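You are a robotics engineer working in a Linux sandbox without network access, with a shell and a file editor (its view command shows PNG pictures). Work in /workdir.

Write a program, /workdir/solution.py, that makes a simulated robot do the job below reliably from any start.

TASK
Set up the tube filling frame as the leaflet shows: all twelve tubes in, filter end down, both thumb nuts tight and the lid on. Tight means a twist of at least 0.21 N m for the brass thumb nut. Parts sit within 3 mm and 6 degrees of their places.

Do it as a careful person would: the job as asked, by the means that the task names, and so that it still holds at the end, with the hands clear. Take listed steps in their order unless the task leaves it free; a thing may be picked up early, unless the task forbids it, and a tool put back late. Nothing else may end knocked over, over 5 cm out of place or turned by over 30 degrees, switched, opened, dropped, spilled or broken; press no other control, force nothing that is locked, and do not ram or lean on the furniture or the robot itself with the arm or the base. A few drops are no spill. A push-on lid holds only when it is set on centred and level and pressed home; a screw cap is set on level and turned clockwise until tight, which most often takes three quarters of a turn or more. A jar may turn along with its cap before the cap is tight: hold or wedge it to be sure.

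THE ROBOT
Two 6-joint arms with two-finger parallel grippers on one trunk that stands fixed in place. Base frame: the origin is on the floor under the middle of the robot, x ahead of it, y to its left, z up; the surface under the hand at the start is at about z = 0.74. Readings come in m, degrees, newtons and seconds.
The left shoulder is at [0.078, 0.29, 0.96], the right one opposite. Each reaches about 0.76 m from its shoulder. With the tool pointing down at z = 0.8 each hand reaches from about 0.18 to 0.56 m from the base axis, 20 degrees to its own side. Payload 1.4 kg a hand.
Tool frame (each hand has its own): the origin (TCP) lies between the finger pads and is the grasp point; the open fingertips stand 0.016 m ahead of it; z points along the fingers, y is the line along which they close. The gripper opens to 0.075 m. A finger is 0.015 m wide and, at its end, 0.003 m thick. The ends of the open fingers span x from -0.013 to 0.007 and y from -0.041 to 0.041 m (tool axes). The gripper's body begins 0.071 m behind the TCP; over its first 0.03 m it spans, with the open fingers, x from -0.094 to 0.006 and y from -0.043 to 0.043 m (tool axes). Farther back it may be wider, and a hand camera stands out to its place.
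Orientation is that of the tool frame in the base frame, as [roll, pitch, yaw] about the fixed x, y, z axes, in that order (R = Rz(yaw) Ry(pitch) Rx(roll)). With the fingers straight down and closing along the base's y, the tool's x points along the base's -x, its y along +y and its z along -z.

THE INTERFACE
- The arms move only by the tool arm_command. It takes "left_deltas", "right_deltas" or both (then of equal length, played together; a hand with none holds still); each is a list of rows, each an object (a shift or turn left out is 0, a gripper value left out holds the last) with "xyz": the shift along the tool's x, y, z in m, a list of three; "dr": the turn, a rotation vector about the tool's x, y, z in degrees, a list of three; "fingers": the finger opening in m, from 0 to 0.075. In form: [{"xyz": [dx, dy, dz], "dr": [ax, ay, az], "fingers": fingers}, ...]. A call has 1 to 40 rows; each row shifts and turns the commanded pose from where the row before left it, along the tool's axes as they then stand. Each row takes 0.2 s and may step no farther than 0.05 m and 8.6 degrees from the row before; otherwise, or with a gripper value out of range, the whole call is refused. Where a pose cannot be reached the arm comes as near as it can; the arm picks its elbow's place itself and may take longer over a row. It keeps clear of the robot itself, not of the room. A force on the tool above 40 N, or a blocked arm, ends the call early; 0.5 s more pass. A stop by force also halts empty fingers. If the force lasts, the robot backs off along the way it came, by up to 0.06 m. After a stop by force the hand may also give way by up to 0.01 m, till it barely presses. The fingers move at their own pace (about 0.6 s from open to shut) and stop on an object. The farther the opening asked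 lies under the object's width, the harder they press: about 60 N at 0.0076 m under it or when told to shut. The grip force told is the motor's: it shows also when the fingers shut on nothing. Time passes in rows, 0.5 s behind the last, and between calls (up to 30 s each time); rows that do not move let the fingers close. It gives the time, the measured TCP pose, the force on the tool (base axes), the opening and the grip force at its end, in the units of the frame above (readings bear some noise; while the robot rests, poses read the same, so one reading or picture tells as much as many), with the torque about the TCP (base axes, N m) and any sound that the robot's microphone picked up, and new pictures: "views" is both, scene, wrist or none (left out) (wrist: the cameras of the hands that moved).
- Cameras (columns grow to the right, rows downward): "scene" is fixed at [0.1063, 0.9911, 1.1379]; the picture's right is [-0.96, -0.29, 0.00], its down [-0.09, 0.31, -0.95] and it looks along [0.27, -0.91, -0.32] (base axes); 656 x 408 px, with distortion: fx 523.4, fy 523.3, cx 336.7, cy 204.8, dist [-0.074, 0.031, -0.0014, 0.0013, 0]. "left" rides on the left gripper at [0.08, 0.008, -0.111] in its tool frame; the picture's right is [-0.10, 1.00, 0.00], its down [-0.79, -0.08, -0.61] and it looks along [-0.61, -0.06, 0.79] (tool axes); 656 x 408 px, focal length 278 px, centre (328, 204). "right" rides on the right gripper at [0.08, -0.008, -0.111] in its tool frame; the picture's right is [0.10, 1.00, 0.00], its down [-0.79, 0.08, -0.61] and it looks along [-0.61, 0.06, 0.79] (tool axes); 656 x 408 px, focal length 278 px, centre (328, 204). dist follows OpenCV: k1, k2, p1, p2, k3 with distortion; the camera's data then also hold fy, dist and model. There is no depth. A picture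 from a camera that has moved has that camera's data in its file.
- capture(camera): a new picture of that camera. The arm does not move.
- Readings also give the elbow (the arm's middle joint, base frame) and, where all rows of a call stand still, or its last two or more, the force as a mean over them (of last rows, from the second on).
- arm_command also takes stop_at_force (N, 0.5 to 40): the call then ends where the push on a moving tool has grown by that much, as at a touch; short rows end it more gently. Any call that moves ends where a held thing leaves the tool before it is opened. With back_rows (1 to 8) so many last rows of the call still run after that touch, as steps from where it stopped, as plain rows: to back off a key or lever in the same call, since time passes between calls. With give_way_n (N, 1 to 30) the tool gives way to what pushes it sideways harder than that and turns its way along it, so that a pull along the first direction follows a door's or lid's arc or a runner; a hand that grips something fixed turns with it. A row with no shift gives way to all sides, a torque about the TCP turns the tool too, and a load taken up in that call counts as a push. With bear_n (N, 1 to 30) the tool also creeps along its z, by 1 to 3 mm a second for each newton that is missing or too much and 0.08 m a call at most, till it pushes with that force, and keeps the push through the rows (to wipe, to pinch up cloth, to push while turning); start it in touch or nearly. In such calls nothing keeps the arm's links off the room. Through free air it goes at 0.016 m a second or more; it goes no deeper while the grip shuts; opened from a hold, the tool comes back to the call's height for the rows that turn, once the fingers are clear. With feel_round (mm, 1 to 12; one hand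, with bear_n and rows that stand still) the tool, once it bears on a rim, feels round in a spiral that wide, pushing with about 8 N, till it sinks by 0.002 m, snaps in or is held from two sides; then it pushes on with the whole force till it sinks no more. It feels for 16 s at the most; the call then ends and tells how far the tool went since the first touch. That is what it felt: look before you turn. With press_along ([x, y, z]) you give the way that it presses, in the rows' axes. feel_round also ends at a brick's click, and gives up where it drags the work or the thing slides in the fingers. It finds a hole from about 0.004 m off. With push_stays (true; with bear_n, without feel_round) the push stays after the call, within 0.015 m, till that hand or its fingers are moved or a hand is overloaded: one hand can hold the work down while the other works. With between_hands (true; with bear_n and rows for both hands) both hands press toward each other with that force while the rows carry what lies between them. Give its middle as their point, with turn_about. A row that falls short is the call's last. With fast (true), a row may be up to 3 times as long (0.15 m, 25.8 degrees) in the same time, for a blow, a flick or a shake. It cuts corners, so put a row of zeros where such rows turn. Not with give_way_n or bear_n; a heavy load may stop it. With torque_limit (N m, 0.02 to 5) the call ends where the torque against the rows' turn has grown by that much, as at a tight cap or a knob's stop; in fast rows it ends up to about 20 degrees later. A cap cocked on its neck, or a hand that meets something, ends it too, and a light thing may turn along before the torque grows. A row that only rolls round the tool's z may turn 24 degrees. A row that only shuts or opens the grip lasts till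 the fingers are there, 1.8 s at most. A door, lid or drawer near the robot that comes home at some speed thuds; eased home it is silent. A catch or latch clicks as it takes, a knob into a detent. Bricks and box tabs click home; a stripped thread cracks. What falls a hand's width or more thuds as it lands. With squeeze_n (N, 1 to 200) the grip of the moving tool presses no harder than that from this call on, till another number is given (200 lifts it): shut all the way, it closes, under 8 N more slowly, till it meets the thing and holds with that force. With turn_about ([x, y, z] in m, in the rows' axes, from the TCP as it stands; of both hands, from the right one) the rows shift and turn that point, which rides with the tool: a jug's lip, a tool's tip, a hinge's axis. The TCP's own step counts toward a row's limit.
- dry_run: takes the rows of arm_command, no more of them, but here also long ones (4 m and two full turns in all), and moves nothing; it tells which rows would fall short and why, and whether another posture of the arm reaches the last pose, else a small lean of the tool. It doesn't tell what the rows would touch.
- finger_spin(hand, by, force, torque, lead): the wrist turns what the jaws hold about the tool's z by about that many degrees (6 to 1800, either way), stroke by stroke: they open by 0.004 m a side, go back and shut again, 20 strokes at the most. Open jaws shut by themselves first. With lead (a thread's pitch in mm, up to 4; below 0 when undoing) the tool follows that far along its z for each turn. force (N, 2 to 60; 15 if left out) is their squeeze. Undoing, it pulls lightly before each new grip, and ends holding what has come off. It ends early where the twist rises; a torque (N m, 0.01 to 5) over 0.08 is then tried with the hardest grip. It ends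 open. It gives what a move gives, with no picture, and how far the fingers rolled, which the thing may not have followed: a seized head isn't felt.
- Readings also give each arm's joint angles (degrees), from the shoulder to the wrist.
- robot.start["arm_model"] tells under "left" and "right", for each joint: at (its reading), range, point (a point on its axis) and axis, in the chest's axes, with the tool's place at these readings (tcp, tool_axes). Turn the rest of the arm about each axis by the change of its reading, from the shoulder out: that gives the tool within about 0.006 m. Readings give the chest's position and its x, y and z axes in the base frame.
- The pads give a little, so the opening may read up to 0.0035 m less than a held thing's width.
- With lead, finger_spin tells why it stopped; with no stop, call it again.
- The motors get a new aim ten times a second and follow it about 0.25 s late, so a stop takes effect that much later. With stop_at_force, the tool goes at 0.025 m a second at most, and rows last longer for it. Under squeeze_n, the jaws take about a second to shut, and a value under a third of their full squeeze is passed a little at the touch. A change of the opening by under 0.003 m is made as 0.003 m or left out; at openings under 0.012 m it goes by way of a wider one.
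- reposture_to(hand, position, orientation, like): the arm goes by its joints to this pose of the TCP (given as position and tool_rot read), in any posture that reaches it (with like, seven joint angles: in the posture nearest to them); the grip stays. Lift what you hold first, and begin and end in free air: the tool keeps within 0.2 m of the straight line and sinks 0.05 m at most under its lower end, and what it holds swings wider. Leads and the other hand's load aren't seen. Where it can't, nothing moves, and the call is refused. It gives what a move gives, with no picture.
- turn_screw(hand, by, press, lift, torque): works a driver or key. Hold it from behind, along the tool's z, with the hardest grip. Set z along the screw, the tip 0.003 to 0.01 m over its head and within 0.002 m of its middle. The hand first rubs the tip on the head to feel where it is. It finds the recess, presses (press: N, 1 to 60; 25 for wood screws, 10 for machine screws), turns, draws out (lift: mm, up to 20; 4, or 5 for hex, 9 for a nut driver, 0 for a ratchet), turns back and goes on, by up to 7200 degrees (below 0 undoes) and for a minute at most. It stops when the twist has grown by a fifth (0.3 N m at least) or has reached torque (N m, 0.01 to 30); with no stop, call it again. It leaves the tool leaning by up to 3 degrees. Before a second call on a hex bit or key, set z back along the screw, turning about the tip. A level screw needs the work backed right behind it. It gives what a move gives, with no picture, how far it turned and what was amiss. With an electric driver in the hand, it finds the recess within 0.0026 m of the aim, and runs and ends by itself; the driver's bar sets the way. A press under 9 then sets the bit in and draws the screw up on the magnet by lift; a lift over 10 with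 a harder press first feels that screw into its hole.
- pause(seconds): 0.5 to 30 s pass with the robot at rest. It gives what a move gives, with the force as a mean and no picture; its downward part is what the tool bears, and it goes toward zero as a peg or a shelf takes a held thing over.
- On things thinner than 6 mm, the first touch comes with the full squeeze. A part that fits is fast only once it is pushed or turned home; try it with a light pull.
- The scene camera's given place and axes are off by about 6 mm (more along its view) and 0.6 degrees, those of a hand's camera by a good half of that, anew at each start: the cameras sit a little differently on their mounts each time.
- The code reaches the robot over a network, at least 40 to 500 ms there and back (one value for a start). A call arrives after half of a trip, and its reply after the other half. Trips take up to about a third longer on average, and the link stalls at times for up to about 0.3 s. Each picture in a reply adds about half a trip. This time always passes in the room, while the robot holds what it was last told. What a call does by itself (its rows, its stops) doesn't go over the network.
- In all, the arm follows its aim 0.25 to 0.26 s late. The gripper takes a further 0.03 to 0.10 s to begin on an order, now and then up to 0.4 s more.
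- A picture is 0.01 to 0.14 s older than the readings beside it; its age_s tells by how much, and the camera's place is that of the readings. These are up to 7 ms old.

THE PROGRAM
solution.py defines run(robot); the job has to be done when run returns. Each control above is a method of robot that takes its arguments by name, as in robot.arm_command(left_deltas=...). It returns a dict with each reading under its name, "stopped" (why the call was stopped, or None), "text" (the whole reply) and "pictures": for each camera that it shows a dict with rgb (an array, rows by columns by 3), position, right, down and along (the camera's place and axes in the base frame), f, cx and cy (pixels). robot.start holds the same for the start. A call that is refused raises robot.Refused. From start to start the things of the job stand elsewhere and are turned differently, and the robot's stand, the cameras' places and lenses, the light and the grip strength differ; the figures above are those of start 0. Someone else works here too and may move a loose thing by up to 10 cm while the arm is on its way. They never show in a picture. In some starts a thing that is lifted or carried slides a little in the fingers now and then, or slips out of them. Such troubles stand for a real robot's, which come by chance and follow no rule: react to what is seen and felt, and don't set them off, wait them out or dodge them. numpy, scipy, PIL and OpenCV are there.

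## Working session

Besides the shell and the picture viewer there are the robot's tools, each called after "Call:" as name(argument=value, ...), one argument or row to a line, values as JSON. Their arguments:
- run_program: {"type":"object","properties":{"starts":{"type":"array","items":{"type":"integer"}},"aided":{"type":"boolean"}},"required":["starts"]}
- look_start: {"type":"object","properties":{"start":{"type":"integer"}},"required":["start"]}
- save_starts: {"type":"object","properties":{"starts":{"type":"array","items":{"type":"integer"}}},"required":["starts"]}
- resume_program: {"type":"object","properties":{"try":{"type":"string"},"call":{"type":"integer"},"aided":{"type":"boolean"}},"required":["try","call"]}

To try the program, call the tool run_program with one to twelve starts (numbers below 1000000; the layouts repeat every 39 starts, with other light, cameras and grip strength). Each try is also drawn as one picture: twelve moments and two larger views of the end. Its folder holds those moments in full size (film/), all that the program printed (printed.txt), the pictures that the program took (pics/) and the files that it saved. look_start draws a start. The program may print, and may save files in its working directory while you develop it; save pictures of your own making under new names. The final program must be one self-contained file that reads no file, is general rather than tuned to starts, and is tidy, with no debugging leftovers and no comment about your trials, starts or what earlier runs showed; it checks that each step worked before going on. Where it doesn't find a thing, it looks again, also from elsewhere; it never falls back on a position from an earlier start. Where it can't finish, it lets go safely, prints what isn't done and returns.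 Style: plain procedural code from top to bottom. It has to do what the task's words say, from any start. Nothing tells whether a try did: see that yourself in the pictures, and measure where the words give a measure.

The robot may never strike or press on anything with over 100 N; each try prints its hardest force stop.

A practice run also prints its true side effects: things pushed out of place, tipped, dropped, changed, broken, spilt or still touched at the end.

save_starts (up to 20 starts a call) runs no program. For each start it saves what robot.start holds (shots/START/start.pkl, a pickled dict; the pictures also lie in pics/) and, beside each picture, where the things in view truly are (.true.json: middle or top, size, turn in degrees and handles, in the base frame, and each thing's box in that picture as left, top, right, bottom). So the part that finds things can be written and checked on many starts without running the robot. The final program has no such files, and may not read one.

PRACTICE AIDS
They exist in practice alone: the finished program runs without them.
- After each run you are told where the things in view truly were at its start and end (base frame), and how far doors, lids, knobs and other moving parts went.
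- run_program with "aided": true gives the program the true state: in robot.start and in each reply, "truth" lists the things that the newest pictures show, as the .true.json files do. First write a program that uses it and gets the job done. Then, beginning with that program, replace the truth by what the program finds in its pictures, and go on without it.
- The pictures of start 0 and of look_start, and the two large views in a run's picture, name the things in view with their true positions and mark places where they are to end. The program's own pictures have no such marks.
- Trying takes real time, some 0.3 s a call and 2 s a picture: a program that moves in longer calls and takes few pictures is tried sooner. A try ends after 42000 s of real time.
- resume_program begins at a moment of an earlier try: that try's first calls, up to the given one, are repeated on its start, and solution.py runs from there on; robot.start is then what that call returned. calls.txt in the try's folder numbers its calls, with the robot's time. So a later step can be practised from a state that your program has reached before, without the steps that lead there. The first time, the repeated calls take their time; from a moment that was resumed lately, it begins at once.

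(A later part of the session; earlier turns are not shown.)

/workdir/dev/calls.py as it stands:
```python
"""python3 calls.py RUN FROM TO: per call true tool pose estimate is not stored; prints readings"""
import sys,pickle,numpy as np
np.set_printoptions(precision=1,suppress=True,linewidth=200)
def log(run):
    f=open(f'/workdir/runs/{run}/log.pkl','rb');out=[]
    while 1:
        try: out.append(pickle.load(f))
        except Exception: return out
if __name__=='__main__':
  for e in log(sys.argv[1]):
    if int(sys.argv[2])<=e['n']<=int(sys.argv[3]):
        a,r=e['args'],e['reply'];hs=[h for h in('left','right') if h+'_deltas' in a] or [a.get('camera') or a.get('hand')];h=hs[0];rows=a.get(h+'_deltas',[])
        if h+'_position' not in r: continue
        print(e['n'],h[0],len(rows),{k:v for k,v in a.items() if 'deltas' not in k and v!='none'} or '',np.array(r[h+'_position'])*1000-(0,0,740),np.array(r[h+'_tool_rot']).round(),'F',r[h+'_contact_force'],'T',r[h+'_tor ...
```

Call:
run_program(
  starts=[1121,1127,1128,1130,1092,1093,1095,1098,1100,1108,1109,1118],
)

```text
start 1121: the program ran to its end; ended at 1961 s after 807 calls; force stops 0; side effects: none; picture: runs/056_start1121/film.png
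truly, at the start (base frame, m): filling frame base middle [0.407, -0.212, 0.816], turned 87.0 degrees; red rubber pad middle [0.632, 0.096, 0.744], turned 90.0 degrees; white tube block middle [0.481, 0.572, 0.755], turned 25.0 degrees; cork-tipped tube middle [0.399, 0.354, 0.796], turned -87.0 degrees; cork-tipped tube middle [0.401, 0.322, 0.796], turned -87.0 degrees; cork-tipped tube middle [0.403, 0.29, 0.796], turned -87.0 degrees; cork-tipped tube middle [0.405, 0.258, 0.796], turned -87.0 degrees; cork-tipped tube middle [0.407, 0.226, 0.796], turned -87.0 degrees; cork-tipped tube middle [0.408, 0.195, 0.796], turned -87.0 degrees; cork-tipped tube middle [0.363, 0.352, 0.796], turned -87.0 degrees; cork-tipped tube middle [0.365, 0.32, 0.796], turned -87.0 degrees; cork-tipped tube middle [0.367, 0.288, 0.796], turned -87.0 degrees; cork-tipped tube middle [0.369, 0.256, 0.796], turned -87.0 degrees; cork-tipped tube middle [0.371, 0.224, 0.796], turned -87.0 degrees; cork-tipped tube middle [0.372, 0.192, 0.796], turned -87.0 degrees; black sleeve middle [0.538, 0.164, 0.775], turned 177.0 degrees
truly, at the end (base frame, m): filling frame base middle [0.373, -0.059, 0.816], turned 92.0 degrees; red rubber pad middle [0.373, -0.059, 0.76], turned 92.0 degrees; white tube block middle [0.373, -0.059, 0.779], turned -88.0 degrees; cork-tipped tube middle [0.386, -0.016, 0.814], turned -178.0 degrees; cork-tipped tube middle [0.387, -0.044, 0.814], turned -163.0 degrees; cork-tipped tube middle [0.358, -0.045, 0.814], turned -99.0 degrees; cork-tipped tube middle [0.358, -0.017, 0.814], turned -179.0 degrees; cork-tipped tube middle [0.385, 0.011, 0.814], turned -168.0 degrees; cork-tipped tube middle [0.357, 0.011, 0.814], turned -149.0 degrees; cork-tipped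 tube middle [0.388, -0.1, 0.814], turned -149.0 degrees; cork-tipped tube middle [0.389, -0.128, 0.814], turned -148.0 degrees; cork-tipped tube middle [0.361, -0.129, 0.814], turned -149.0 degrees; cork-tipped tube middle [0.36, -0.101, 0.814], turned -88.0 degrees; cork-tipped tube middle [0.387, -0.073, 0.814], turned -163.0 degrees; cork-tipped tube middle [0.359, -0.073, 0.814], turned -148.0 degrees; black sleeve middle [0.376, -0.171, 0.829], turned 135.0 degrees
done to ['lid'] 807 calls 1961 s 79 cpu 0 retries 347 MB

start 1127: the program ran to its end; ended at 916 s after 409 calls; force stops 0; side effects: hw tube is still touched; picture: runs/056_start1127/film.png
truly, at the start (base frame, m): filling frame base middle [0.495, 0.112, 0.816], turned -75.0 degrees; red rubber pad middle [0.763, 0.419, 0.744], turned 93.0 degrees; white tube block middle [0.512, 0.455, 0.755], turned -84.0 degrees; cork-tipped tube middle [0.43, 0.462, 0.796], turned -95.0 degrees; cork-tipped tube middle [0.428, 0.43, 0.796], turned -95.0 degrees; cork-tipped tube middle [0.425, 0.398, 0.796], turned -95.0 degrees; cork-tipped tube middle [0.422, 0.366, 0.796], turned -95.0 degrees; cork-tipped tube middle [0.419, 0.334, 0.796], turned -95.0 degrees; cork-tipped tube middle [0.416, 0.302, 0.796], turned -95.0 degrees; cork-tipped tube middle [0.395, 0.465, 0.796], turned -95.0 degrees; cork-tipped tube middle [0.392, 0.433, 0.796], turned -95.0 degrees; cork-tipped tube middle [0.389, 0.401, 0.796], turned -95.0 degrees; cork-tipped tube middle [0.386, 0.369, 0.796], turned -95.0 degrees; cork-tipped tube middle [0.383, 0.337, 0.796], turned -95.0 degrees; cork-tipped tube middle [0.381, 0.306, 0.796], turned -95.0 degrees; black sleeve middle [0.589, -0.138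, 0.775], turned 61.0 degrees
truly, at the end (base frame, m): filling frame base middle [0.379, 0.042, 0.816], turned -113.0 degrees; red rubber pad middle [0.379, 0.042, 0.76], turned -113.0 degrees; white tube block middle [0.379, 0.042, 0.779], turned 67.0 degrees; cork-tipped tube middle [0.434, 0.463, 0.796], turned -94.0 degrees; cork-tipped tube middle [0.431, 0.431, 0.796], turned -94.0 degrees; cork-tipped tube middle [0.378, 0.058, 0.844], turned -127.0 degrees; cork-tipped tube middle [0.419, 0.101, 0.814], turned -112.0 degrees; cork-tipped tube middle [0.35, 0.009, 0.814], turned -127.0 degrees; cork-tipped tube middle [0.397, 0.05, 0.814], turned -142.0 degrees; cork-tipped tube middle [0.361, 0.035, 0.814], turned -111.0 degrees; cork-tipped tube middle [0.408, 0.076, 0.814], turned -142.0 degrees; cork-tipped tube middle [0.339, -0.017, 0.814], turned -127.0 degrees; cork-tipped tube middle [0.387, 0.023, 0.814], turned -127.0 degrees; cork-tipped tube middle [0.376, -0.002, 0.814], turned 172.0 degrees; cork-tipped tube middle [0.365, -0.028, 0.814], turned -141.0 degrees; black sleeve middle [0.589, -0.138, 0.775], turned 61.0 degrees
FAILED the left hand has met something
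done to ['tube 9'] 409 calls 916 s 57 cpu 8 retries 316 MB

start 1128: the program ran to its end; ended at 2320 s after 1001 calls; force stops 0; side effects: none; picture: runs/056_start1128/film.png
truly, at the start (base frame, m): filling frame base middle [0.551, -0.001, 0.816], turned -72.0 degrees; red rubber pad middle [0.775, 0.224, 0.744], turned -112.0 degrees; white tube block middle [0.641, 0.343, 0.755], turned -84.0 degrees; cork-tipped tube middle [0.525, 0.344, 0.796], turned -98.0 degrees; cork-tipped tube middle [0.52, 0.313, 0.796], turned -98.0 degrees; cork-tipped tube middle [0.516, 0.281, 0.796], turned -98.0 degrees; cork-tipped tube middle [0.511, 0.249, 0.796], turned -98.0 degrees; cork-tipped tube middle [0.507, 0.218, 0.796], turned -98.0 degrees; cork-tipped tube middle [0.503, 0.186, 0.796], turned -98.0 degrees; cork-tipped tube middle [0.489, 0.349, 0.796], turned -98.0 degrees; cork-tipped tube middle [0.485, 0.318, 0.796], turned -98.0 degrees; cork-tipped tube middle [0.48, 0.286, 0.796], turned -98.0 degrees; cork-tipped tube middle [0.476, 0.254, 0.796], turned -98.0 degrees; cork-tipped tube middle [0.471, 0.223, 0.796], turned -98.0 degrees; cork-tipped tube middle [0.467, 0.191, 0.796], turned -98.0 degrees; black sleeve middle [0.442, -0.036, 0.775], turned 52.0 degrees
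truly, at the end (base frame, m): filling frame base middle [0.454, -0.021, 0.816], turned -89.0 degrees; red rubber pad middle [0.454, -0.021, 0.76], turned -89.0 degrees; white tube block middle [0.454, -0.021, 0.779], turned -89.0 degrees; cork-tipped tube middle [0.439, 0.049, 0.814], turned -104.0 degrees; cork-tipped tube middle [0.439, 0.021, 0.814], turned -104.0 degrees; cork-tipped tube middle [0.44, -0.007, 0.814], turned -119.0 degrees; cork-tipped tube middle [0.44, -0.035, 0.814], turned -90.0 degrees; cork-tipped tube middle [0.467, 0.022, 0.814], turned -122.0 degrees; cork-tipped tube middle [0.466, 0.05, 0.814], turned -104.0 degrees; cork-tipped tube middle [0.44, -0.063, 0.814], turned -119.0 degrees; cork-tipped tube middle [0.441, -0.091, 0.814], turned -133.0 degrees; cork-tipped tube middle [0.469, -0.09, 0.814], turned -134.0 degrees; cork-tipped tube middle [0.469, -0.062, 0.814], turned -164.0 degrees; cork-tipped tube middle [0.468, -0.034, 0.814], turned -149.0 degrees; black sleeve middle [0.455, -0.133, 0.829], turned 57.0 degrees; black sleeve middle [0.452, 0.091, 0.829], turned -5.0 degrees
done to ['lid'] 1001 calls 2320 s 110 cpu 2 retries 385 MB

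start 1130: the program ran to its end; ended at 2254 s after 814 calls; force stops 0; side effects: none; picture: runs/056_start1130/film.png
truly, at the start (base frame, m): filling frame base middle [0.564, -0.078, 0.816], turned 73.0 degrees; red rubber pad middle [0.71, 0.293, 0.744], turned -113.0 degrees; white tube block middle [0.533, 0.351, 0.755], turned -92.0 degrees; cork-tipped tube middle [0.418, 0.204, 0.796], turned -85.0 degrees; cork-tipped tube middle [0.421, 0.173, 0.796], turned -85.0 degrees; cork-tipped tube middle [0.424, 0.141, 0.796], turned -85.0 degrees; cork-tipped tube middle [0.427, 0.109, 0.796], turned -85.0 degrees; cork-tipped tube middle [0.43, 0.077, 0.796], turned -85.0 degrees; cork-tipped tube middle [0.433, 0.045, 0.796], turned -85.0 degrees; cork-tipped tube middle [0.383, 0.201, 0.796], turned -85.0 degrees; cork-tipped tube middle [0.386, 0.169, 0.796], turned -85.0 degrees; cork-tipped tube middle [0.389, 0.137, 0.796], turned -85.0 degrees; cork-tipped tube middle [0.392, 0.106, 0.796], turned -85.0 degrees; cork-tipped tube middle [0.395, 0.074, 0.796], turned -85.0 degrees; cork-tipped tube middle [0.398, 0.042, 0.796], turned -85.0 degrees; black sleeve middle [0.38, -0.06, 0.775], turned 42.0 degrees
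truly, at the end (base frame, m): filling frame base middle [0.389, 0.425, 0.816], turned 115.0 degrees; red rubber pad middle [0.39, 0.424, 0.76], turned 115.0 degrees; white tube block middle [0.389, 0.425, 0.779], turned 115.0 degrees; cork-tipped tube middle [0.405, 0.355, 0.814], turned -70.0 degrees; cork-tipped tube middle [0.347, 0.482, 0.814], turned -65.0 degrees; cork-tipped tube middle [0.359, 0.457, 0.814], turned -66.0 degrees; cork-tipped tube middle [0.37, 0.431, 0.814], turned 70.0 degrees; cork-tipped tube middle [0.431, 0.367, 0.814], turned -90.0 degrees; cork-tipped tube middle [0.394, 0.381, 0.814], turned -80.0 degrees; cork-tipped tube middle [0.382, 0.406, 0.814], turned -6.0 degrees; black sleeve middle [0.343, 0.526, 0.829], turned 139.0 degrees; black sleeve middle [0.436, 0.322, 0.829], turned 102.0 degrees; funnel tray middle [0.389, 0.424, 0.877], turned -65.0 degrees; yellow lid middle [0.39, 0.424, 0.897], turned 115.0 degrees; brass thumb nut middle [0.343, 0.526, 0.889], turned 152.0 degrees; brass thumb nut middle [0.436, 0.323, 0.889], turned 16.0 degrees
done to ['lid'] 814 calls 2253 s 88 cpu 0 retries 350 MB

start 1092: the program ran to its end; ended at 1810 s after 729 calls; force stops 0; side effects: none; picture: runs/056_start1092/film.png
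truly, at the start (base frame, m): filling frame base middle [0.391, -0.006, 0.816], turned -179.0 degrees; red rubber pad middle [0.568, 0.364, 0.744], turned -100.0 degrees; white tube block middle [0.447, 0.34, 0.755], turned -98.0 degrees; cork-tipped tube middle [0.317, 0.347, 0.796], turned -81.0 degrees; cork-tipped tube middle [0.322, 0.315, 0.796], turned -81.0 degrees; cork-tipped tube middle [0.327, 0.284, 0.796], turned -81.0 degrees; cork-tipped tube middle [0.331, 0.252, 0.796], turned -81.0 degrees; cork-tipped tube middle [0.336, 0.221, 0.796], turned -81.0 degrees; cork-tipped tube middle [0.341, 0.189, 0.796], turned -81.0 degrees; cork-tipped tube middle [0.281, 0.341, 0.796], turned -81.0 degrees; cork-tipped tube middle [0.286, 0.31, 0.796], turned -81.0 degrees; cork-tipped tube middle [0.291, 0.278, 0.796], turned -81.0 degrees; cork-tipped tube middle [0.296, 0.247, 0.796], turned -81.0 degrees; cork-tipped tube middle [0.301, 0.215, 0.796], turned -81.0 degrees; cork-tipped tube middle [0.306, 0.183, 0.796], turned -81.0 degrees; black sleeve middle [0.399, 0.164, 0.775], turned 71.0 degrees
truly, at the end (base frame, m): filling frame base middle [0.38, 0.045, 0.816], turned -155.0 degrees; red rubber pad middle [0.381, 0.045, 0.76], turned 25.0 degrees; white tube block middle [0.381, 0.045, 0.779], turned -155.0 degrees; cork-tipped tube middle [0.348, 0.014, 0.814], turned -142.0 degrees; cork-tipped tube middle [0.388, 0.063, 0.814], turned -130.0 degrees; cork-tipped tube middle [0.362, 0.052, 0.814], turned -126.0 degrees; cork-tipped tube middle [0.336, 0.04, 0.814], turned -126.0 degrees; cork-tipped tube middle [0.311, 0.028, 0.814], turned -110.0 degrees; cork-tipped tube middle [0.45, 0.061, 0.814], turned 135.0 degrees; cork-tipped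 tube middle [0.425, 0.049, 0.814], turned -156.0 degrees; cork-tipped tube middle [0.439, 0.087, 0.814], turned -141.0 degrees; cork-tipped tube middle [0.399, 0.038, 0.814], turned -127.0 degrees; cork-tipped tube middle [0.413, 0.075, 0.814], turned -140.0 degrees; cork-tipped tube middle [0.323, 0.003, 0.814], turned -141.0 degrees; black sleeve middle [0.278, -0.002, 0.829], turned 46.0 degrees; black sleeve middle [0.482, 0.091, 0.829], turned -79.0 degrees
done to ['lid'] 729 calls 1810 s 74 cpu 1 retries 293 MB

start 1093: the program ran to its end; ended at 1633 s after 756 calls; force stops 0; side effects: none; picture: runs/056_start1093/film.png
truly, at the start (base frame, m): filling frame base middle [0.406, 0.12, 0.816], turned -12.0 degrees; red rubber pad middle [0.622, 0.271, 0.744], turned -90.0 degrees; white tube block middle [0.449, 0.402, 0.755], turned -99.0 degrees; cork-tipped tube middle [0.318, 0.404, 0.796], turned -81.0 degrees; cork-tipped tube middle [0.323, 0.372, 0.796], turned -81.0 degrees; cork-tipped tube middle [0.328, 0.341, 0.796], turned -81.0 degrees; cork-tipped tube middle [0.332, 0.309, 0.796], turned -81.0 degrees; cork-tipped tube middle [0.337, 0.277, 0.796], turned -81.0 degrees; cork-tipped tube middle [0.342, 0.246, 0.796], turned -81.0 degrees; cork-tipped tube middle [0.282, 0.398, 0.796], turned -81.0 degrees; cork-tipped tube middle [0.287, 0.367, 0.796], turned -81.0 degrees; cork-tipped tube middle [0.292, 0.335, 0.796], turned -81.0 degrees; cork-tipped tube middle [0.297, 0.304, 0.796], turned -81.0 degrees; cork-tipped tube middle [0.302, 0.272, 0.796], turned -81.0 degrees; cork-tipped tube middle [0.306, 0.24, 0.796], turned -81.0 degrees; black sleeve middle [0.427, -0.294, 0.775], turned 18.0 degrees
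truly, at the end (base frame, m): filling frame base middle [0.383, 0.068, 0.816], turned 9.0 degrees; red rubber pad middle [0.384, 0.068, 0.76], turned -171.0 degrees; white tube block middle [0.383, 0.068, 0.779], turned -171.0 degrees; cork-tipped tube middle [0.339, 0.075, 0.814], turned -171.0 degrees; cork-tipped tube middle [0.367, 0.08, 0.814], turned -85.0 degrees; cork-tipped tube middle [0.395, 0.084, 0.814], turned -173.0 degrees; cork-tipped tube middle [0.344, 0.047, 0.814], turned -96.0 degrees; cork-tipped tube middle [0.317, 0.042, 0.814], turned -82.0 degrees; cork-tipped tube middle [0.312, 0.07, 0.814], turned -65.0 degrees; cork-tipped tube middle [0.399, 0.057, 0.814], turned -88.0 degrees; cork-tipped tube middle [0.427, 0.061, 0.814], turned -111.0 degrees; cork-tipped tube middle [0.455, 0.065, 0.814], turned -126.0 degrees; cork-tipped tube middle [0.45, 0.093, 0.814], turned -171.0 degrees; cork-tipped tube middle [0.423, 0.088, 0.814], turned -171.0 degrees; cork-tipped tube middle [0.371, 0.051, 0.814], turned -96.0 degrees; black sleeve middle [0.273, 0.05, 0.829], turned 75.0 degrees
done to ['lid'] 756 calls 1633 s 71 cpu 1 retries 361 MB

start 1095: the program ran to its end; ended at 2246 s after 890 calls; force stops 0; side effects: none; picture: runs/056_start1095/film.png
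truly, at the start (base frame, m): filling frame base middle [0.531, 0.087, 0.816], turned -93.0 degrees; red rubber pad middle [0.652, 0.332, 0.744], turned 94.0 degrees; white tube block middle [0.503, 0.415, 0.755], turned -79.0 degrees; cork-tipped tube middle [0.366, 0.454, 0.796], turned -85.0 degrees; cork-tipped tube middle [0.368, 0.422, 0.796], turned -85.0 degrees; cork-tipped tube middle [0.371, 0.391, 0.796], turned -85.0 degrees; cork-tipped tube middle [0.374, 0.359, 0.796], turned -85.0 degrees; cork-tipped tube middle [0.377, 0.327, 0.796], turned -85.0 degrees; cork-tipped tube middle [0.38, 0.295, 0.796], turned -85.0 degrees; cork-tipped tube middle [0.33, 0.451, 0.796], turned -85.0 degrees; cork-tipped tube middle [0.333, 0.419, 0.796], turned -85.0 degrees; cork-tipped tube middle [0.335, 0.387, 0.796], turned -85.0 degrees; cork-tipped tube middle [0.338, 0.356, 0.796], turned -85.0 degrees; cork-tipped tube middle [0.341, 0.324, 0.796], turned -85.0 degrees; cork-tipped tube middle [0.344, 0.292, 0.796], turned -85.0 degrees; black sleeve middle [0.441, 0.136, 0.775], turned 148.0 degrees
truly, at the end (base frame, m): filling frame base middle [0.413, 0.062, 0.816], turned -131.0 degrees; red rubber pad middle [0.413, 0.062, 0.76], turned 49.0 degrees; white tube block middle [0.413, 0.061, 0.779], turned -131.0 degrees; cork-tipped tube middle [0.375, 0.039, 0.814], turned -146.0 degrees; cork-tipped tube middle [0.357, 0.018, 0.814], turned -130.0 degrees; cork-tipped tube middle [0.393, 0.06, 0.814], turned -134.0 degrees; cork-tipped tube middle [0.412, 0.081, 0.814], turned -131.0 degrees; cork-tipped tube middle [0.448, 0.123, 0.814], turned -132.0 degrees; cork-tipped tube middle [0.43, 0.102, 0.814], turned -132.0 degrees; cork-tipped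 tube middle [0.396, 0.021, 0.814], turned -58.0 degrees; cork-tipped tube middle [0.377, 0.0, 0.814], turned -130.0 degrees; cork-tipped tube middle [0.414, 0.042, 0.814], turned 164.0 degrees; cork-tipped tube middle [0.451, 0.084, 0.814], turned -132.0 degrees; cork-tipped tube middle [0.469, 0.105, 0.814], turned -120.0 degrees; cork-tipped tube middle [0.433, 0.063, 0.814], turned -116.0 degrees; black sleeve middle [0.487, 0.146, 0.829], turned 177.0 degrees
done to ['lid'] 890 calls 2246 s 87 cpu 0 retries 367 MB

start 1098: the program ran to its end; ended at 2038 s after 849 calls; force stops 0; side effects: none; picture: runs/056_start1098/film.png
truly, at the start (base frame, m): filling frame base middle [0.486, -0.165, 0.816], turned -90.0 degrees; red rubber pad middle [0.608, 0.31, 0.744], turned -93.0 degrees; white tube block middle [0.521, 0.265, 0.755], turned -87.0 degrees; cork-tipped tube middle [0.376, 0.298, 0.796], turned -84.0 degrees; cork-tipped tube middle [0.379, 0.267, 0.796], turned -84.0 degrees; cork-tipped tube middle [0.383, 0.235, 0.796], turned -84.0 degrees; cork-tipped tube middle [0.386, 0.203, 0.796], turned -84.0 degrees; cork-tipped tube middle [0.39, 0.171, 0.796], turned -84.0 degrees; cork-tipped tube middle [0.393, 0.139, 0.796], turned -84.0 degrees; cork-tipped tube middle [0.34, 0.294, 0.796], turned -84.0 degrees; cork-tipped tube middle [0.344, 0.263, 0.796], turned -84.0 degrees; cork-tipped tube middle [0.347, 0.231, 0.796], turned -84.0 degrees; cork-tipped tube middle [0.351, 0.199, 0.796], turned -84.0 degrees; cork-tipped tube middle [0.354, 0.167, 0.796], turned -84.0 degrees; cork-tipped tube middle [0.358, 0.135, 0.796], turned -84.0 degrees; black sleeve middle [0.371, -0.453, 0.775], turned -99.0 degrees
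truly, at the end (base frame, m): filling frame base middle [0.39, -0.145, 0.816], turned -52.0 degrees; red rubber pad middle [0.39, -0.145, 0.76], turned -52.0 degrees; white tube block middle [0.389, -0.144, 0.779], turned -52.0 degrees; cork-tipped tube middle [0.387, -0.164, 0.814], turned -142.0 degrees; cork-tipped tube middle [0.409, -0.147, 0.814], turned -143.0 degrees; cork-tipped tube middle [0.391, -0.124, 0.814], turned -128.0 degrees; cork-tipped tube middle [0.374, -0.103, 0.814], turned -142.0 degrees; cork-tipped tube middle [0.335, -0.098, 0.814], turned -127.0 degrees; cork-tipped tube middle [0.357, -0.081, 0.814], turned -111.0 degrees; cork-tipped tube middle [0.422, -0.208, 0.814], turned -97.0 degrees; cork-tipped tube middle [0.443, -0.191, 0.814], turned -82.0 degrees; cork-tipped tube middle [0.404, -0.186, 0.814], turned -110.0 degrees; cork-tipped tube middle [0.426, -0.169, 0.814], turned -143.0 degrees; cork-tipped tube middle [0.37, -0.142, 0.814], turned -143.0 degrees; cork-tipped tube middle [0.353, -0.12, 0.814], turned -126.0 degrees; black sleeve middle [0.459, -0.232, 0.829], turned -69.0 degrees
done to ['lid'] 849 calls 2038 s 87 cpu 1 retries 329 MB

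start 1100: the program ran to its end; ended at 1722 s after 819 calls; force stops 0; side effects: none; picture: runs/056_start1100/film.png
truly, at the start (base frame, m): filling frame base middle [0.533, -0.073, 0.816], turned 169.0 degrees; red rubber pad middle [0.642, 0.139, 0.744], turned 100.0 degrees; white tube block middle [0.498, 0.454, 0.755], turned -101.0 degrees; cork-tipped tube middle [0.408, 0.265, 0.796], turned -90.0 degrees; cork-tipped tube middle [0.408, 0.233, 0.796], turned -90.0 degrees; cork-tipped tube middle [0.408, 0.201, 0.796], turned -90.0 degrees; cork-tipped tube middle [0.408, 0.169, 0.796], turned -90.0 degrees; cork-tipped tube middle [0.408, 0.137, 0.796], turned -90.0 degrees; cork-tipped tube middle [0.408, 0.105, 0.796], turned -90.0 degrees; cork-tipped tube middle [0.372, 0.265, 0.796], turned -90.0 degrees; cork-tipped tube middle [0.372, 0.233, 0.796], turned -90.0 degrees; cork-tipped tube middle [0.372, 0.201, 0.796], turned -90.0 degrees; cork-tipped tube middle [0.372, 0.169, 0.796], turned -90.0 degrees; cork-tipped tube middle [0.372, 0.137, 0.796], turned -90.0 degrees; cork-tipped tube middle [0.372, 0.105, 0.796], turned -90.0 degrees; black sleeve middle [0.463, -0.213, 0.775], turned 173.0 degrees
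truly, at the end (base frame, m): filling frame base middle [0.427, -0.013, 0.816], turned -152.0 degrees; red rubber pad middle [0.428, -0.013, 0.76], turned -152.0 degrees; white tube block middle [0.428, -0.013, 0.779], turned 28.0 degrees; cork-tipped tube middle [0.422, -0.033, 0.814], turned -122.0 degrees; cork-tipped tube middle [0.397, -0.046, 0.814], turned -76.0 degrees; cork-tipped tube middle [0.409, -0.008, 0.814], turned -137.0 degrees; cork-tipped tube middle [0.384, -0.021, 0.814], turned -137.0 degrees; cork-tipped tube middle [0.359, -0.034, 0.814], turned -119.0 degrees; cork-tipped tube middle [0.495, 0.008, 0.814], turned -122.0 degrees; cork-tipped tube middle [0.471, -0.005, 0.814], turned -137.0 degrees; cork-tipped tube middle [0.446, -0.019, 0.814], turned -122.0 degrees; cork-tipped tube middle [0.482, 0.032, 0.814], turned -152.0 degrees; cork-tipped tube middle [0.458, 0.019, 0.814], turned -138.0 degrees; cork-tipped tube middle [0.434, 0.006, 0.814], turned -122.0 degrees; black sleeve middle [0.329, -0.067, 0.829], turned -168.0 degrees; black sleeve middle [0.526, 0.041, 0.829], turned -174.0 degrees
done to ['lid'] 819 calls 1722 s 77 cpu 0 retries 349 MB

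start 1108: the program ran to its end; ended at 1642 s after 669 calls; force stops 0; side effects: none; picture: runs/056_start1108/film.png
truly, at the start (base frame, m): filling frame base middle [0.515, 0.161, 0.816], turned -12.0 degrees; red rubber pad middle [0.64, 0.477, 0.744], turned -40.0 degrees; white tube block middle [0.468, 0.404, 0.755], turned -93.0 degrees; cork-tipped tube middle [0.368, 0.462, 0.796], turned -101.0 degrees; cork-tipped tube middle [0.362, 0.43, 0.796], turned -101.0 degrees; cork-tipped tube middle [0.356, 0.399, 0.796], turned -101.0 degrees; cork-tipped tube middle [0.35, 0.367, 0.796], turned -101.0 degrees; cork-tipped tube middle [0.344, 0.336, 0.796], turned -101.0 degrees; cork-tipped tube middle [0.338, 0.304, 0.796], turned -101.0 degrees; cork-tipped tube middle [0.332, 0.468, 0.796], turned -101.0 degrees; cork-tipped tube middle [0.326, 0.437, 0.796], turned -101.0 degrees; cork-tipped tube middle [0.321, 0.405, 0.796], turned -101.0 degrees; cork-tipped tube middle [0.315, 0.374, 0.796], turned -101.0 degrees; cork-tipped tube middle [0.309, 0.342, 0.796], turned -101.0 degrees; cork-tipped tube middle [0.303, 0.311, 0.796], turned -101.0 degrees; black sleeve middle [0.3, 0.096, 0.775], turned 101.0 degrees
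truly, at the end (base frame, m): filling frame base middle [0.371, 0.123, 0.816], turned 3.0 degrees; red rubber pad middle [0.371, 0.123, 0.76], turned 3.0 degrees; white tube block middle [0.371, 0.123, 0.779], turned 3.0 degrees; cork-tipped tube middle [0.3, 0.133, 0.814], turned -149.0 degrees; cork-tipped tube middle [0.302, 0.105, 0.814], turned -103.0 degrees; cork-tipped tube middle [0.33, 0.106, 0.814], turned -117.0 degrees; cork-tipped tube middle [0.358, 0.108, 0.814], turned -111.0 degrees; cork-tipped tube middle [0.384, 0.138, 0.814], turned -87.0 degrees; cork-tipped tube middle [0.412, 0.139, 0.814], turned -102.0 degrees; cork-tipped tube middle [0.328, 0.134, 0.814], turned -163.0 degrees; cork-tipped tube middle [0.356, 0.136, 0.814], turned -72.0 degrees; cork-tipped tube middle [0.385, 0.109, 0.814], turned -102.0 degrees; cork-tipped tube middle [0.414, 0.111, 0.814], turned -101.0 degrees; cork-tipped tube middle [0.44, 0.14, 0.814], turned -177.0 degrees; cork-tipped tube middle [0.442, 0.112, 0.814], turned -116.0 degrees; black sleeve middle [0.483, 0.129, 0.829], turned 124.0 degrees
done to ['lid'] 669 calls 1642 s 74 cpu 1 retries 342 MB

start 1109: the program ran to its end; ended at 1974 s after 887 calls; force stops 0; side effects: none; picture: runs/056_start1109/film.png
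truly, at the start (base frame, m): filling frame base middle [0.516, -0.107, 0.816], turned 71.0 degrees; red rubber pad middle [0.669, 0.322, 0.744], turned -73.0 degrees; white tube block middle [0.543, 0.267, 0.755], turned -90.0 degrees; cork-tipped tube middle [0.422, 0.339, 0.796], turned -72.0 degrees; cork-tipped tube middle [0.431, 0.309, 0.796], turned -72.0 degrees; cork-tipped tube middle [0.441, 0.278, 0.796], turned -72.0 degrees; cork-tipped tube middle [0.451, 0.248, 0.796], turned -72.0 degrees; cork-tipped tube middle [0.46, 0.217, 0.796], turned -72.0 degrees; cork-tipped tube middle [0.47, 0.187, 0.796], turned -72.0 degrees; cork-tipped tube middle [0.387, 0.328, 0.796], turned -72.0 degrees; cork-tipped tube middle [0.397, 0.298, 0.796], turned -72.0 degrees; cork-tipped tube middle [0.407, 0.267, 0.796], turned -72.0 degrees; cork-tipped tube middle [0.416, 0.237, 0.796], turned -72.0 degrees; cork-tipped tube middle [0.426, 0.206, 0.796], turned -72.0 degrees; cork-tipped tube middle [0.436, 0.176, 0.796], turned -72.0 degrees; black sleeve middle [0.559, 0.099, 0.775], turned 119.0 degrees
truly, at the end (base frame, m): filling frame base middle [0.428, -0.071, 0.816], turned 107.0 degrees; red rubber pad middle [0.428, -0.07, 0.76], turned -73.0 degrees; white tube block middle [0.428, -0.071, 0.779], turned -73.0 degrees; cork-tipped tube middle [0.419, -0.088, 0.814], turned -148.0 degrees; cork-tipped tube middle [0.41, -0.061, 0.814], turned -118.0 degrees; cork-tipped tube middle [0.402, -0.035, 0.814], turned -163.0 degrees; cork-tipped tube middle [0.42, 0.0, 0.814], turned -148.0 degrees; cork-tipped tube middle [0.394, -0.008, 0.814], turned -118.0 degrees; cork-tipped tube middle [0.462, -0.133, 0.814], turned -118.0 degrees; cork-tipped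 tube middle [0.436, -0.142, 0.814], turned -118.0 degrees; cork-tipped tube middle [0.454, -0.107, 0.814], turned -130.0 degrees; cork-tipped tube middle [0.427, -0.115, 0.814], turned -134.0 degrees; cork-tipped tube middle [0.437, -0.053, 0.814], turned -149.0 degrees; cork-tipped tube middle [0.429, -0.026, 0.814], turned -148.0 degrees; black sleeve middle [0.395, 0.036, 0.829], turned 98.0 degrees; black sleeve middle [0.462, -0.178, 0.829], turned -94.0 degrees
done to ['lid'] 887 calls 1974 s 87 cpu 0 retries 366 MB

start 1118: the program ran to its end; ended at 1982 s after 778 calls; force stops 0; side effects: none; picture: runs/056_start1118/film.png
truly, at the start (base frame, m): filling frame base middle [0.588, 0.237, 0.816], turned 171.0 degrees; red rubber pad middle [0.725, 0.497, 0.744], turned 62.0 degrees; white tube block middle [0.549, 0.469, 0.755], turned -92.0 degrees; cork-tipped tube middle [0.471, 0.521, 0.796], turned -93.0 degrees; cork-tipped tube middle [0.469, 0.489, 0.796], turned -93.0 degrees; cork-tipped tube middle [0.468, 0.457, 0.796], turned -93.0 degrees; cork-tipped tube middle [0.466, 0.425, 0.796], turned -93.0 degrees; cork-tipped tube middle [0.465, 0.393, 0.796], turned -93.0 degrees; cork-tipped tube middle [0.463, 0.361, 0.796], turned -93.0 degrees; cork-tipped tube middle [0.435, 0.522, 0.796], turned -93.0 degrees; cork-tipped tube middle [0.433, 0.49, 0.796], turned -93.0 degrees; cork-tipped tube middle [0.432, 0.458, 0.796], turned -93.0 degrees; cork-tipped tube middle [0.43, 0.426, 0.796], turned -93.0 degrees; cork-tipped tube middle [0.429, 0.395, 0.796], turned -93.0 degrees; cork-tipped tube middle [0.427, 0.363, 0.796], turned -93.0 degrees; black sleeve middle [0.579, 0.117, 0.775], turned 46.0 degrees
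truly, at the end (base frame, m): filling frame base middle [0.406, 0.106, 0.816], turned -104.0 degrees; red rubber pad middle [0.406, 0.106, 0.76], turned -104.0 degrees; white tube block middle [0.406, 0.106, 0.779], turned 76.0 degrees; cork-tipped tube middle [0.41, 0.177, 0.814], turned -150.0 degrees; cork-tipped tube middle [0.403, 0.15, 0.814], turned -119.0 degrees; cork-tipped tube middle [0.396, 0.123, 0.814], turned -119.0 degrees; cork-tipped tube middle [0.382, 0.069, 0.814], turned -134.0 degrees; cork-tipped tube middle [0.43, 0.144, 0.814], turned -104.0 degrees; cork-tipped tube middle [0.375, 0.042, 0.814], turned -119.0 degrees; cork-tipped tube middle [0.389, 0.096, 0.814], turned -104.0 degrees; cork-tipped tube middle [0.437, 0.171, 0.814], turned -104.0 degrees; cork-tipped tube middle [0.423, 0.116, 0.814], turned -114.0 degrees; cork-tipped tube middle [0.416, 0.089, 0.814], turned -118.0 degrees; cork-tipped tube middle [0.409, 0.062, 0.814], turned -134.0 degrees; black sleeve middle [0.434, 0.214, 0.829], turned 38.0 degrees; black sleeve middle [0.378, -0.003, 0.829], turned 138.0 degrees
done to ['lid'] 778 calls 1982 s 81 cpu 0 retries 365 MB
```

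```bash
cd /workdir; cd runs; for d in 056*; do echo "== $d"; grep -n RAISE $d/trace.txt | cut -c1-160 | head -12; done; n=$(grep -n RAISE 056_start1127/trace.txt | head -1 | cut -d: -f1); sed -n "$((n-28)),\$p" 056_start1127/trace.txt | cut -c1-170 | head -90
```

```text
== 056_start1092
416:c483 p197 t1044     RAISE the nut doesn't sit in the hand as it should
== 056_start1093
456:c535 p220 t1000     RAISE the fingers met 0 mm instead of the nut
== 056_start1095
== 056_start1098
441:c609 p209 t1262    RAISE stopped in row 5 (right hand): the held thing left the tool; the comma
== 056_start1100
== 056_start1108
64:c99 p39 t267    RAISE the left hand has met something
== 056_start1109
== 056_start1118
== 056_start1121
== 056_start1127
302:c380 p140 t840     RAISE the left hand has met something
308:c385 p141 t855     RAISE the left hand has met something
314:c389 p142 t863     RAISE the left hand has met something
320:c393 p143 t871     RAISE the left hand has met something
326:c397 p144 t883     RAISE the left hand has met something
332:c401 p145 t894     RAISE the left hand has met something
338:c405 p146 t906     RAISE the left hand has met something
344:c409 p147 t916     RAISE the left hand has met something
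== 056_start1128
497:c701 p232 t1486    RAISE stopped in row 5 (right hand): the held thing left the tool; the comma
529:c729 p246 t1550     RAISE the right arm can't reach there
== 056_start1130
c352 p128 t772     see l 8 bad:   held tube 12 ok [379.5 461.6  91.4]
c352 p128 t772   put_in_frame left tube 12
c354 p129 t783     see l 17 bad:   held tube 12 ok [347.8  28.1 149.3]
c355 p129 t786    thread left tube 12 <14,-14,0>
c357 p130 t786      see l 16 bad:   held tube 12 ok [347.9  31.6  57.4]
c357 p130 t786     watch_over left tube 12 <14,-14,0>
c358 p131 t792       see r 11 bad: pad rack  held tube 12 ok [348.7  31.   56.4]
c358 p131 t792      err tube [1.1 0.1 2.9] side 1.1 top 2.9 F [-3.1 -0.2 -0.1]
c359 p132 t795      see l 16 bad:   held tube 12 ok [347.8  31.5  44.9]
c359 p132 t795     watch_over left tube 12 <14,-14,0>
c360 p133 t795       see r 11 bad: pad rack  held tube 12 ok [348.   31.4  44.4]
c360 p133 t795      err tube [ 0.3 -0.  -9.1] side 0.3 top -9.1 F [-0.8  0.3  1.5]
c360 p133 t795     err tube [ 0.3 -0.  -9.1] side 0.3 top -9.1 F [-0.8  0.3  1.5]
c361 p133 t797    let_go left tube 12 block <348,32,24> #6
c363 p134 t801      see l 16 bad:  
c363 p134 t801  persist advance tube 7
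c363 p134 t801   pick left tube 7 (<-0,2,89>,<-0,2,89>)
c365 p135 t806     see l 5 bad:  
c368 p135 t812    grip left tube 7
c369 p135 t815     = None open 6.7 grip 46.7 F [-0.7, -0.3, 0.8] T [-0.02, 0.01, -0.07]
c371 p136 t820     see l 6 bad:   held tube 7 ok [411.  395.4 132.5]
c371 p136 t820   put_in_frame left tube 7
c372 p137 t826     see l 17 bad:   held tube 7 ok [358.   53.7 149.2]
c373 p137 t829    thread left tube 7 <-14,-14,0>
c375 p138 t830      see l 17 bad:   held tube 7 ok [359.6  55.8  58.1]
c375 p138 t830     watch_over left tube 7 <-14,-14,0>
c376 p139 t834       see r 13 bad: pad t9  held tube 7 ok [349.7  63.6  58.1]
c379 p140 t837      see l 17 bad:   held tube 7 ok [361.   57.1  74.2]
c380 p140 t840     RAISE the left hand has met something
c380 p140 t840   PRINT Trying again: the left hand has met something
c380 p140 t840   recover
c382 p140 t843   put_in_frame left tube 7
c384 p141 t851     see l 17 bad:   held tube 7 ok [358.5  56.7 148.6]
c385 p141 t855    thread left tube 7 <-14,-14,0>
c385 p141 t855     RAISE the left hand has met something
c385 p141 t855   PRINT Trying again: the left hand has met something
c385 p141 t855   recover
c387 p141 t858   put_in_frame left tube 7
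c388 p142 t860     see l 14 bad: t4  held tube 7 ok [358.9  54.4 146.3]
c389 p142 t863    thread left tube 7 <-14,-14,0>
c389 p142 t863     RAISE the left hand has met something
c389 p142 t863   PRINT Trying again: the left hand has met something
c389 p142 t863   recover
c391 p142 t867   put_in_frame left tube 7
c392 p143 t868     see l 15 bad:   held tube 7 ok [359.6  57.1 148.4]
c393 p143 t871    thread left tube 7 <-14,-14,0>
c393 p143 t871     RAISE the left hand has met something
c393 p143 t871   PRINT Trying again: the left hand has met something
c393 p143 t871   recover
c395 p143 t874   put_in_frame left tube 7
c396 p144 t879     see l 17 bad: rack  held tube 7 ok [359.   55.5 147.6]
c397 p144 t883    thread left tube 7 <-14,-14,0>
c397 p144 t883     RAISE the left hand has met something
c397 p144 t883   PRINT Trying again: the left hand has met something
c397 p144 t883   recover
c399 p144 t886   put_in_frame left tube 7
c400 p145 t891     see l 15 bad:   held tube 7 ok [359.5  57.7 146.1]
c401 p145 t894    thread left tube 7 <-14,-14,0>
c401 p145 t894     RAISE the left hand has met something
c401 p145 t894   PRINT Trying again: the left hand has met something
c401 p145 t894   recover
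c403 p145 t898   put_in_frame left tube 7
c404 p146 t903     see l 15 bad:   held tube 7 ok [357.8  56.1 149.9]
c405 p146 t906    thread left tube 7 <-14,-14,0>
c405 p146 t906     RAISE the left hand has met something
c405 p146 t906   PRINT Trying again: the left hand has met something
c405 p146 t906   recover
c407 p146 t910   put_in_frame left tube 7
c408 p147 t913     see l 19 bad:   held tube 7 ok [363.1  57.6 147.8]
c409 p147 t916    thread left tube 7 <-14,-14,0>
c409 p147 t916     RAISE the left hand has met something
c409 p147 t916   PRINT Trying again: the left hand has met something
```

```bash
cd /workdir/dev; export PYTHONPATH=.:$PYTHONPATH; python3 calls.py 056_start1127 368 393 | cut -c1-200; cat t19.py; python3 t19.py 056_start1127 1 136 137 138 139 140 141; sed -n 1,82p ../src/f_watch.py
```

```text
368 l 6  [425.3 402.2 101.7] [ 180.   20. -170.] F [-2.6, -0.2, 1.6] T [-0.06, 0.02, -0.03] o22.1 0.0 
369 l 6 {'squeeze_n': 22} [425.4 402.9 101.2] [ 180.   20. -170.] F [-0.7, -0.3, 0.8] T [-0.02, 0.01, -0.07] o6.7 46.7 
370 l 7  [424.5 402.2 131.6] [ 180.   20. -170.] F [2.6, 0.7, -1.0] T [0.01, -0.06, -0.06] o6.7 46.6 
371 l 9 {'views': 'wrist'} [424.2 401.3 227.7] [ 180.   20. -170.] F [1.0, 0.8, -1.6] T [0.02, -0.01, -0.03] o6.7 47.3 
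372 l 26 {'views': 'wrist'} [367.9  47.8 246.2] [-180.   20.  142.] F [-0.5, -0.3, 2.4] T [0.07, 0.02, 0.1] o6.7 46.7 
373 l 11  [368.6  49.  157.9] [-179.   20.  143.] F [0.1, -0.4, 1.5] T [0.08, 0.0, -0.02] o6.7 46.4 
374 l 1  [370.   48.9 155.2] [-179.   19.  143.] F [-4.1, 3.7, -1.8] T [0.04, -0.02, 0.0] o6.7 46.8 
376 r 17 {'views': 'wrist'} [230.2 -68.6 280.5] [ 174.   43. -125.] F [0.7, -0.3, -2.7] T [-0.01, 0.04, 0.08] o0.0 41.9 
377 l 7  [376.4  44.6 154. ] [-179.   20.  143.] F [-4.0, 3.1, -0.8] T [0.01, 0.08, -0.05] o6.7 46.7 
378 l 1  [377.   43.4 154.4] [-179.   21.  143.] F [-2.9, 3.6, -0.9] T [0.0, 0.03, -0.04] o6.7 46.7 
380 l 9  [376.2  43.1 147.9] [-179.   20.  143.] F [-3.2, 2.4, 26.4] T [0.37, 0.39, 0.01] o6.7 46.1 
381 l 8  [376.9  44.4 233.1] [-179.   20.  143.] F [-2.7, 1.3, -2.5] T [0.01, -0.07, 0.01] o6.7 46.8 
382 r 2  [231.6 -68.7 281.7] [ 174.   43. -126.] F [-1.3, -1.1, -1.0] T [0.0, 0.05, 0.02] o0.0 42.6 
383 r 18  [ 246.5 -439.3  272.8] [177.   2. 142.] F [-2.3, 2.3, -1.5] T [0.02, -0.05, 0.0] o0.0 42.7 
384 l 17 {'views': 'wrist'} [363.5  41.4 228.3] [176.  16.  52.] F [1.1, 0.2, -0.8] T [-0.01, -0.08, 0.08] o6.7 46.6 
385 l 13  [358.4  43.7 148.3] [176.  16.  52.] F [-0.3, 0.1, 20.1] T [0.17, 0.31, 0.0] o6.7 46.4 
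386 l 8  [361.8  43.  231.6] [176.  16.  52.] F [-2.9, 1.9, -2.3] T [-0.01, -0.03, 0.01] o6.7 46.8 
387 r 2  [ 246.9 -439.4  272.9] [177.   2. 142.] F [0.1, 0.3, -1.2] T [0.04, -0.03, 0.03] o0.0 42.2 
388 l 6 {'views': 'wrist'} [366.   39.5 227.8] [176.  17.  66.] F [5.8, -3.3, 1.9] T [-0.01, 0.06, -0.03] o6.7 46.6 
389 l 13  [362.6  42.6 148.6] [176.  16.  67.] F [-0.7, 0.9, 17.9] T [0.14, 0.28, -0.06] o6.7 46.5 
390 l 8  [365.5  41.6 231.4] [176.  16.  67.] F [-0.4, 0.4, -1.4] T [-0.05, 0.03, -0.01] o6.7 46.7 
391 r 2  [ 246.9 -439.4  272.9] [177.   2. 142.] F [-0.6, 0.9, -0.4] T [0.04, -0.06, 0.03] o0.0 42.2 
392 l 3 {'views': 'wrist'} [366.1  41.1 230.1] [176.  17.  67.] F [3.4, -2.0, 1.7] T [0.06, 0.03, 0.09] o6.7 46.7 
393 l 13  [361.5  41.8 148.7] [176.  16.  67.] F [0.6, 0.9, 18.7] T [0.13, 0.31, -0.05] o6.7 46.7 
import sys
from dbg import *
run=sys.argv[1];ims=[];sc=float(sys.argv[2])
for a in sys.argv[3:]:
    n,*box=map(int,a.split(','));v=snap(run,n);m.picture=lambda h:{};m.observe(v);im=overlay(v,sc,label=str(n))
    if box: im=im[int(box[1]*sc):int(box[3]*sc),int(box[0]*sc):int(box[2]*sc)]
    ims.append(im)
mont(ims,2 if len(ims)>1 else 1,'/workdir/v/m.png')
# ---------------------------------------------------------------- keeping track of the parts

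SURE = 0.6
TABLE_MIDDLE = np.array([480.0, 50, 0])


def bulk(view, name):
    """Of a part and the long parts on it, those that a picture should show, the plainest first.

    The rack is faint against the table, so its tubes stand for it.
    """
    members = children(name) if name == "rack" else [name] + [child for child in children(name) if child in LONG_PARTS]
    return sorted((member for member in members if view["shares"][member] is not None),
                  key=view["weights"].get, reverse=True)


def agreement(view, name):
    """The share of their edges that fit."""
    weights = np.array([view["weights"][member] for member in bulk(view, name)])
    return weights @ [view["shares"][member] for member in bulk(view, name)] / max(weights.sum(), 1)


def off_centre(view, name):
    """Whether a part in the hand that took this picture is placed beside the fingers' middle, where it can't be."""
    return S["parent"][name] == view["hand"] and abs((S["pose"][name] @ S["hold"][name])[1, 3]) > 2.5


def refit(view, name, deviations, frame=None, slid=0):
    """Fit a part that may have shifted a little, after it has slid this far along its length."""
    before, shares, needed = remember(), dict(view["shares"]), max(0.66, agreement(view, name) + 0.1)
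    S["pose"][name] = S["pose"][name] @ shift(slid)
    loosen(name, deviations, frame)
    plainest = bulk(view, name)[0]
    share = fit(view, plainest, search=True)
    if (share or 0) >= SURE:
        fit_all(view, [member for member in family(name) if member != plainest])
        view["shares"][plainest] = share
        if agreement(view, name) >= needed and not off_centre(view, name):
            return True
    S.update(before)
    view["shares"] = shares
    return False


def refit_held(view, name):
    """Fit a part that has shifted or swung in the fingers. How far a long one has slid shows only to the other hand."""
    hand = S["parent"][name]
    changes = [(spread(4, 4),), (spread((2, 14, 2), (6, 1, 6)), tool(hand) @ shift(0, 0, 6))]
    if name in LONG_PARTS and hand != view["hand"]:
        changes += [(spread((1, 3, 1), (8, 1, 3)), None, slid) for slid in (28, -28, 56, -56, 84, -84)]
    for change in changes:
        if refit(view, name, *change):
            return


def observe(view):
    """Correct the filter by a picture. Notes which parts it shows in their places, and which it should have shown."""
    held = children("left") + children("right")
    for name in held:
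        loosen(name, spread(0.25, 0.25))
    fit_all(view, S["pose"])
    if max((share for share in view["shares"].values() if share is not None), default=1) < SURE:
        view.update(picture(view["hand"]))
        fit_all(view, S["pose"])
    note_camera(view)
    for name in children(None) + held:
        pose, share = where(name), agreement(view, name)
        if share >= SURE or not bulk(view, name):
            continue
        if name in held:
            refit_held(view, name)
        elif length(pose[:3, 3] - view["camera"][:3, 3]) < 520 and not refit(view, name, on_table(3, 4)):
            if share < 0.4 and name != "rack" and detect([view], name, pose[:2, 3], 130, fallen=True):
                fit_all(view, family(name))
            elif share < 0.35:
                S["doubted"].add(name)
    view["hidden"] = {name for name, share in view["shares"].items() if share is None}
    view["shown"] = {name for name, share in view["shares"].items() if max(share or 0, agreement(view, name)) >= SURE}
    S["doubted"] -= view["shown"]
    return view
```

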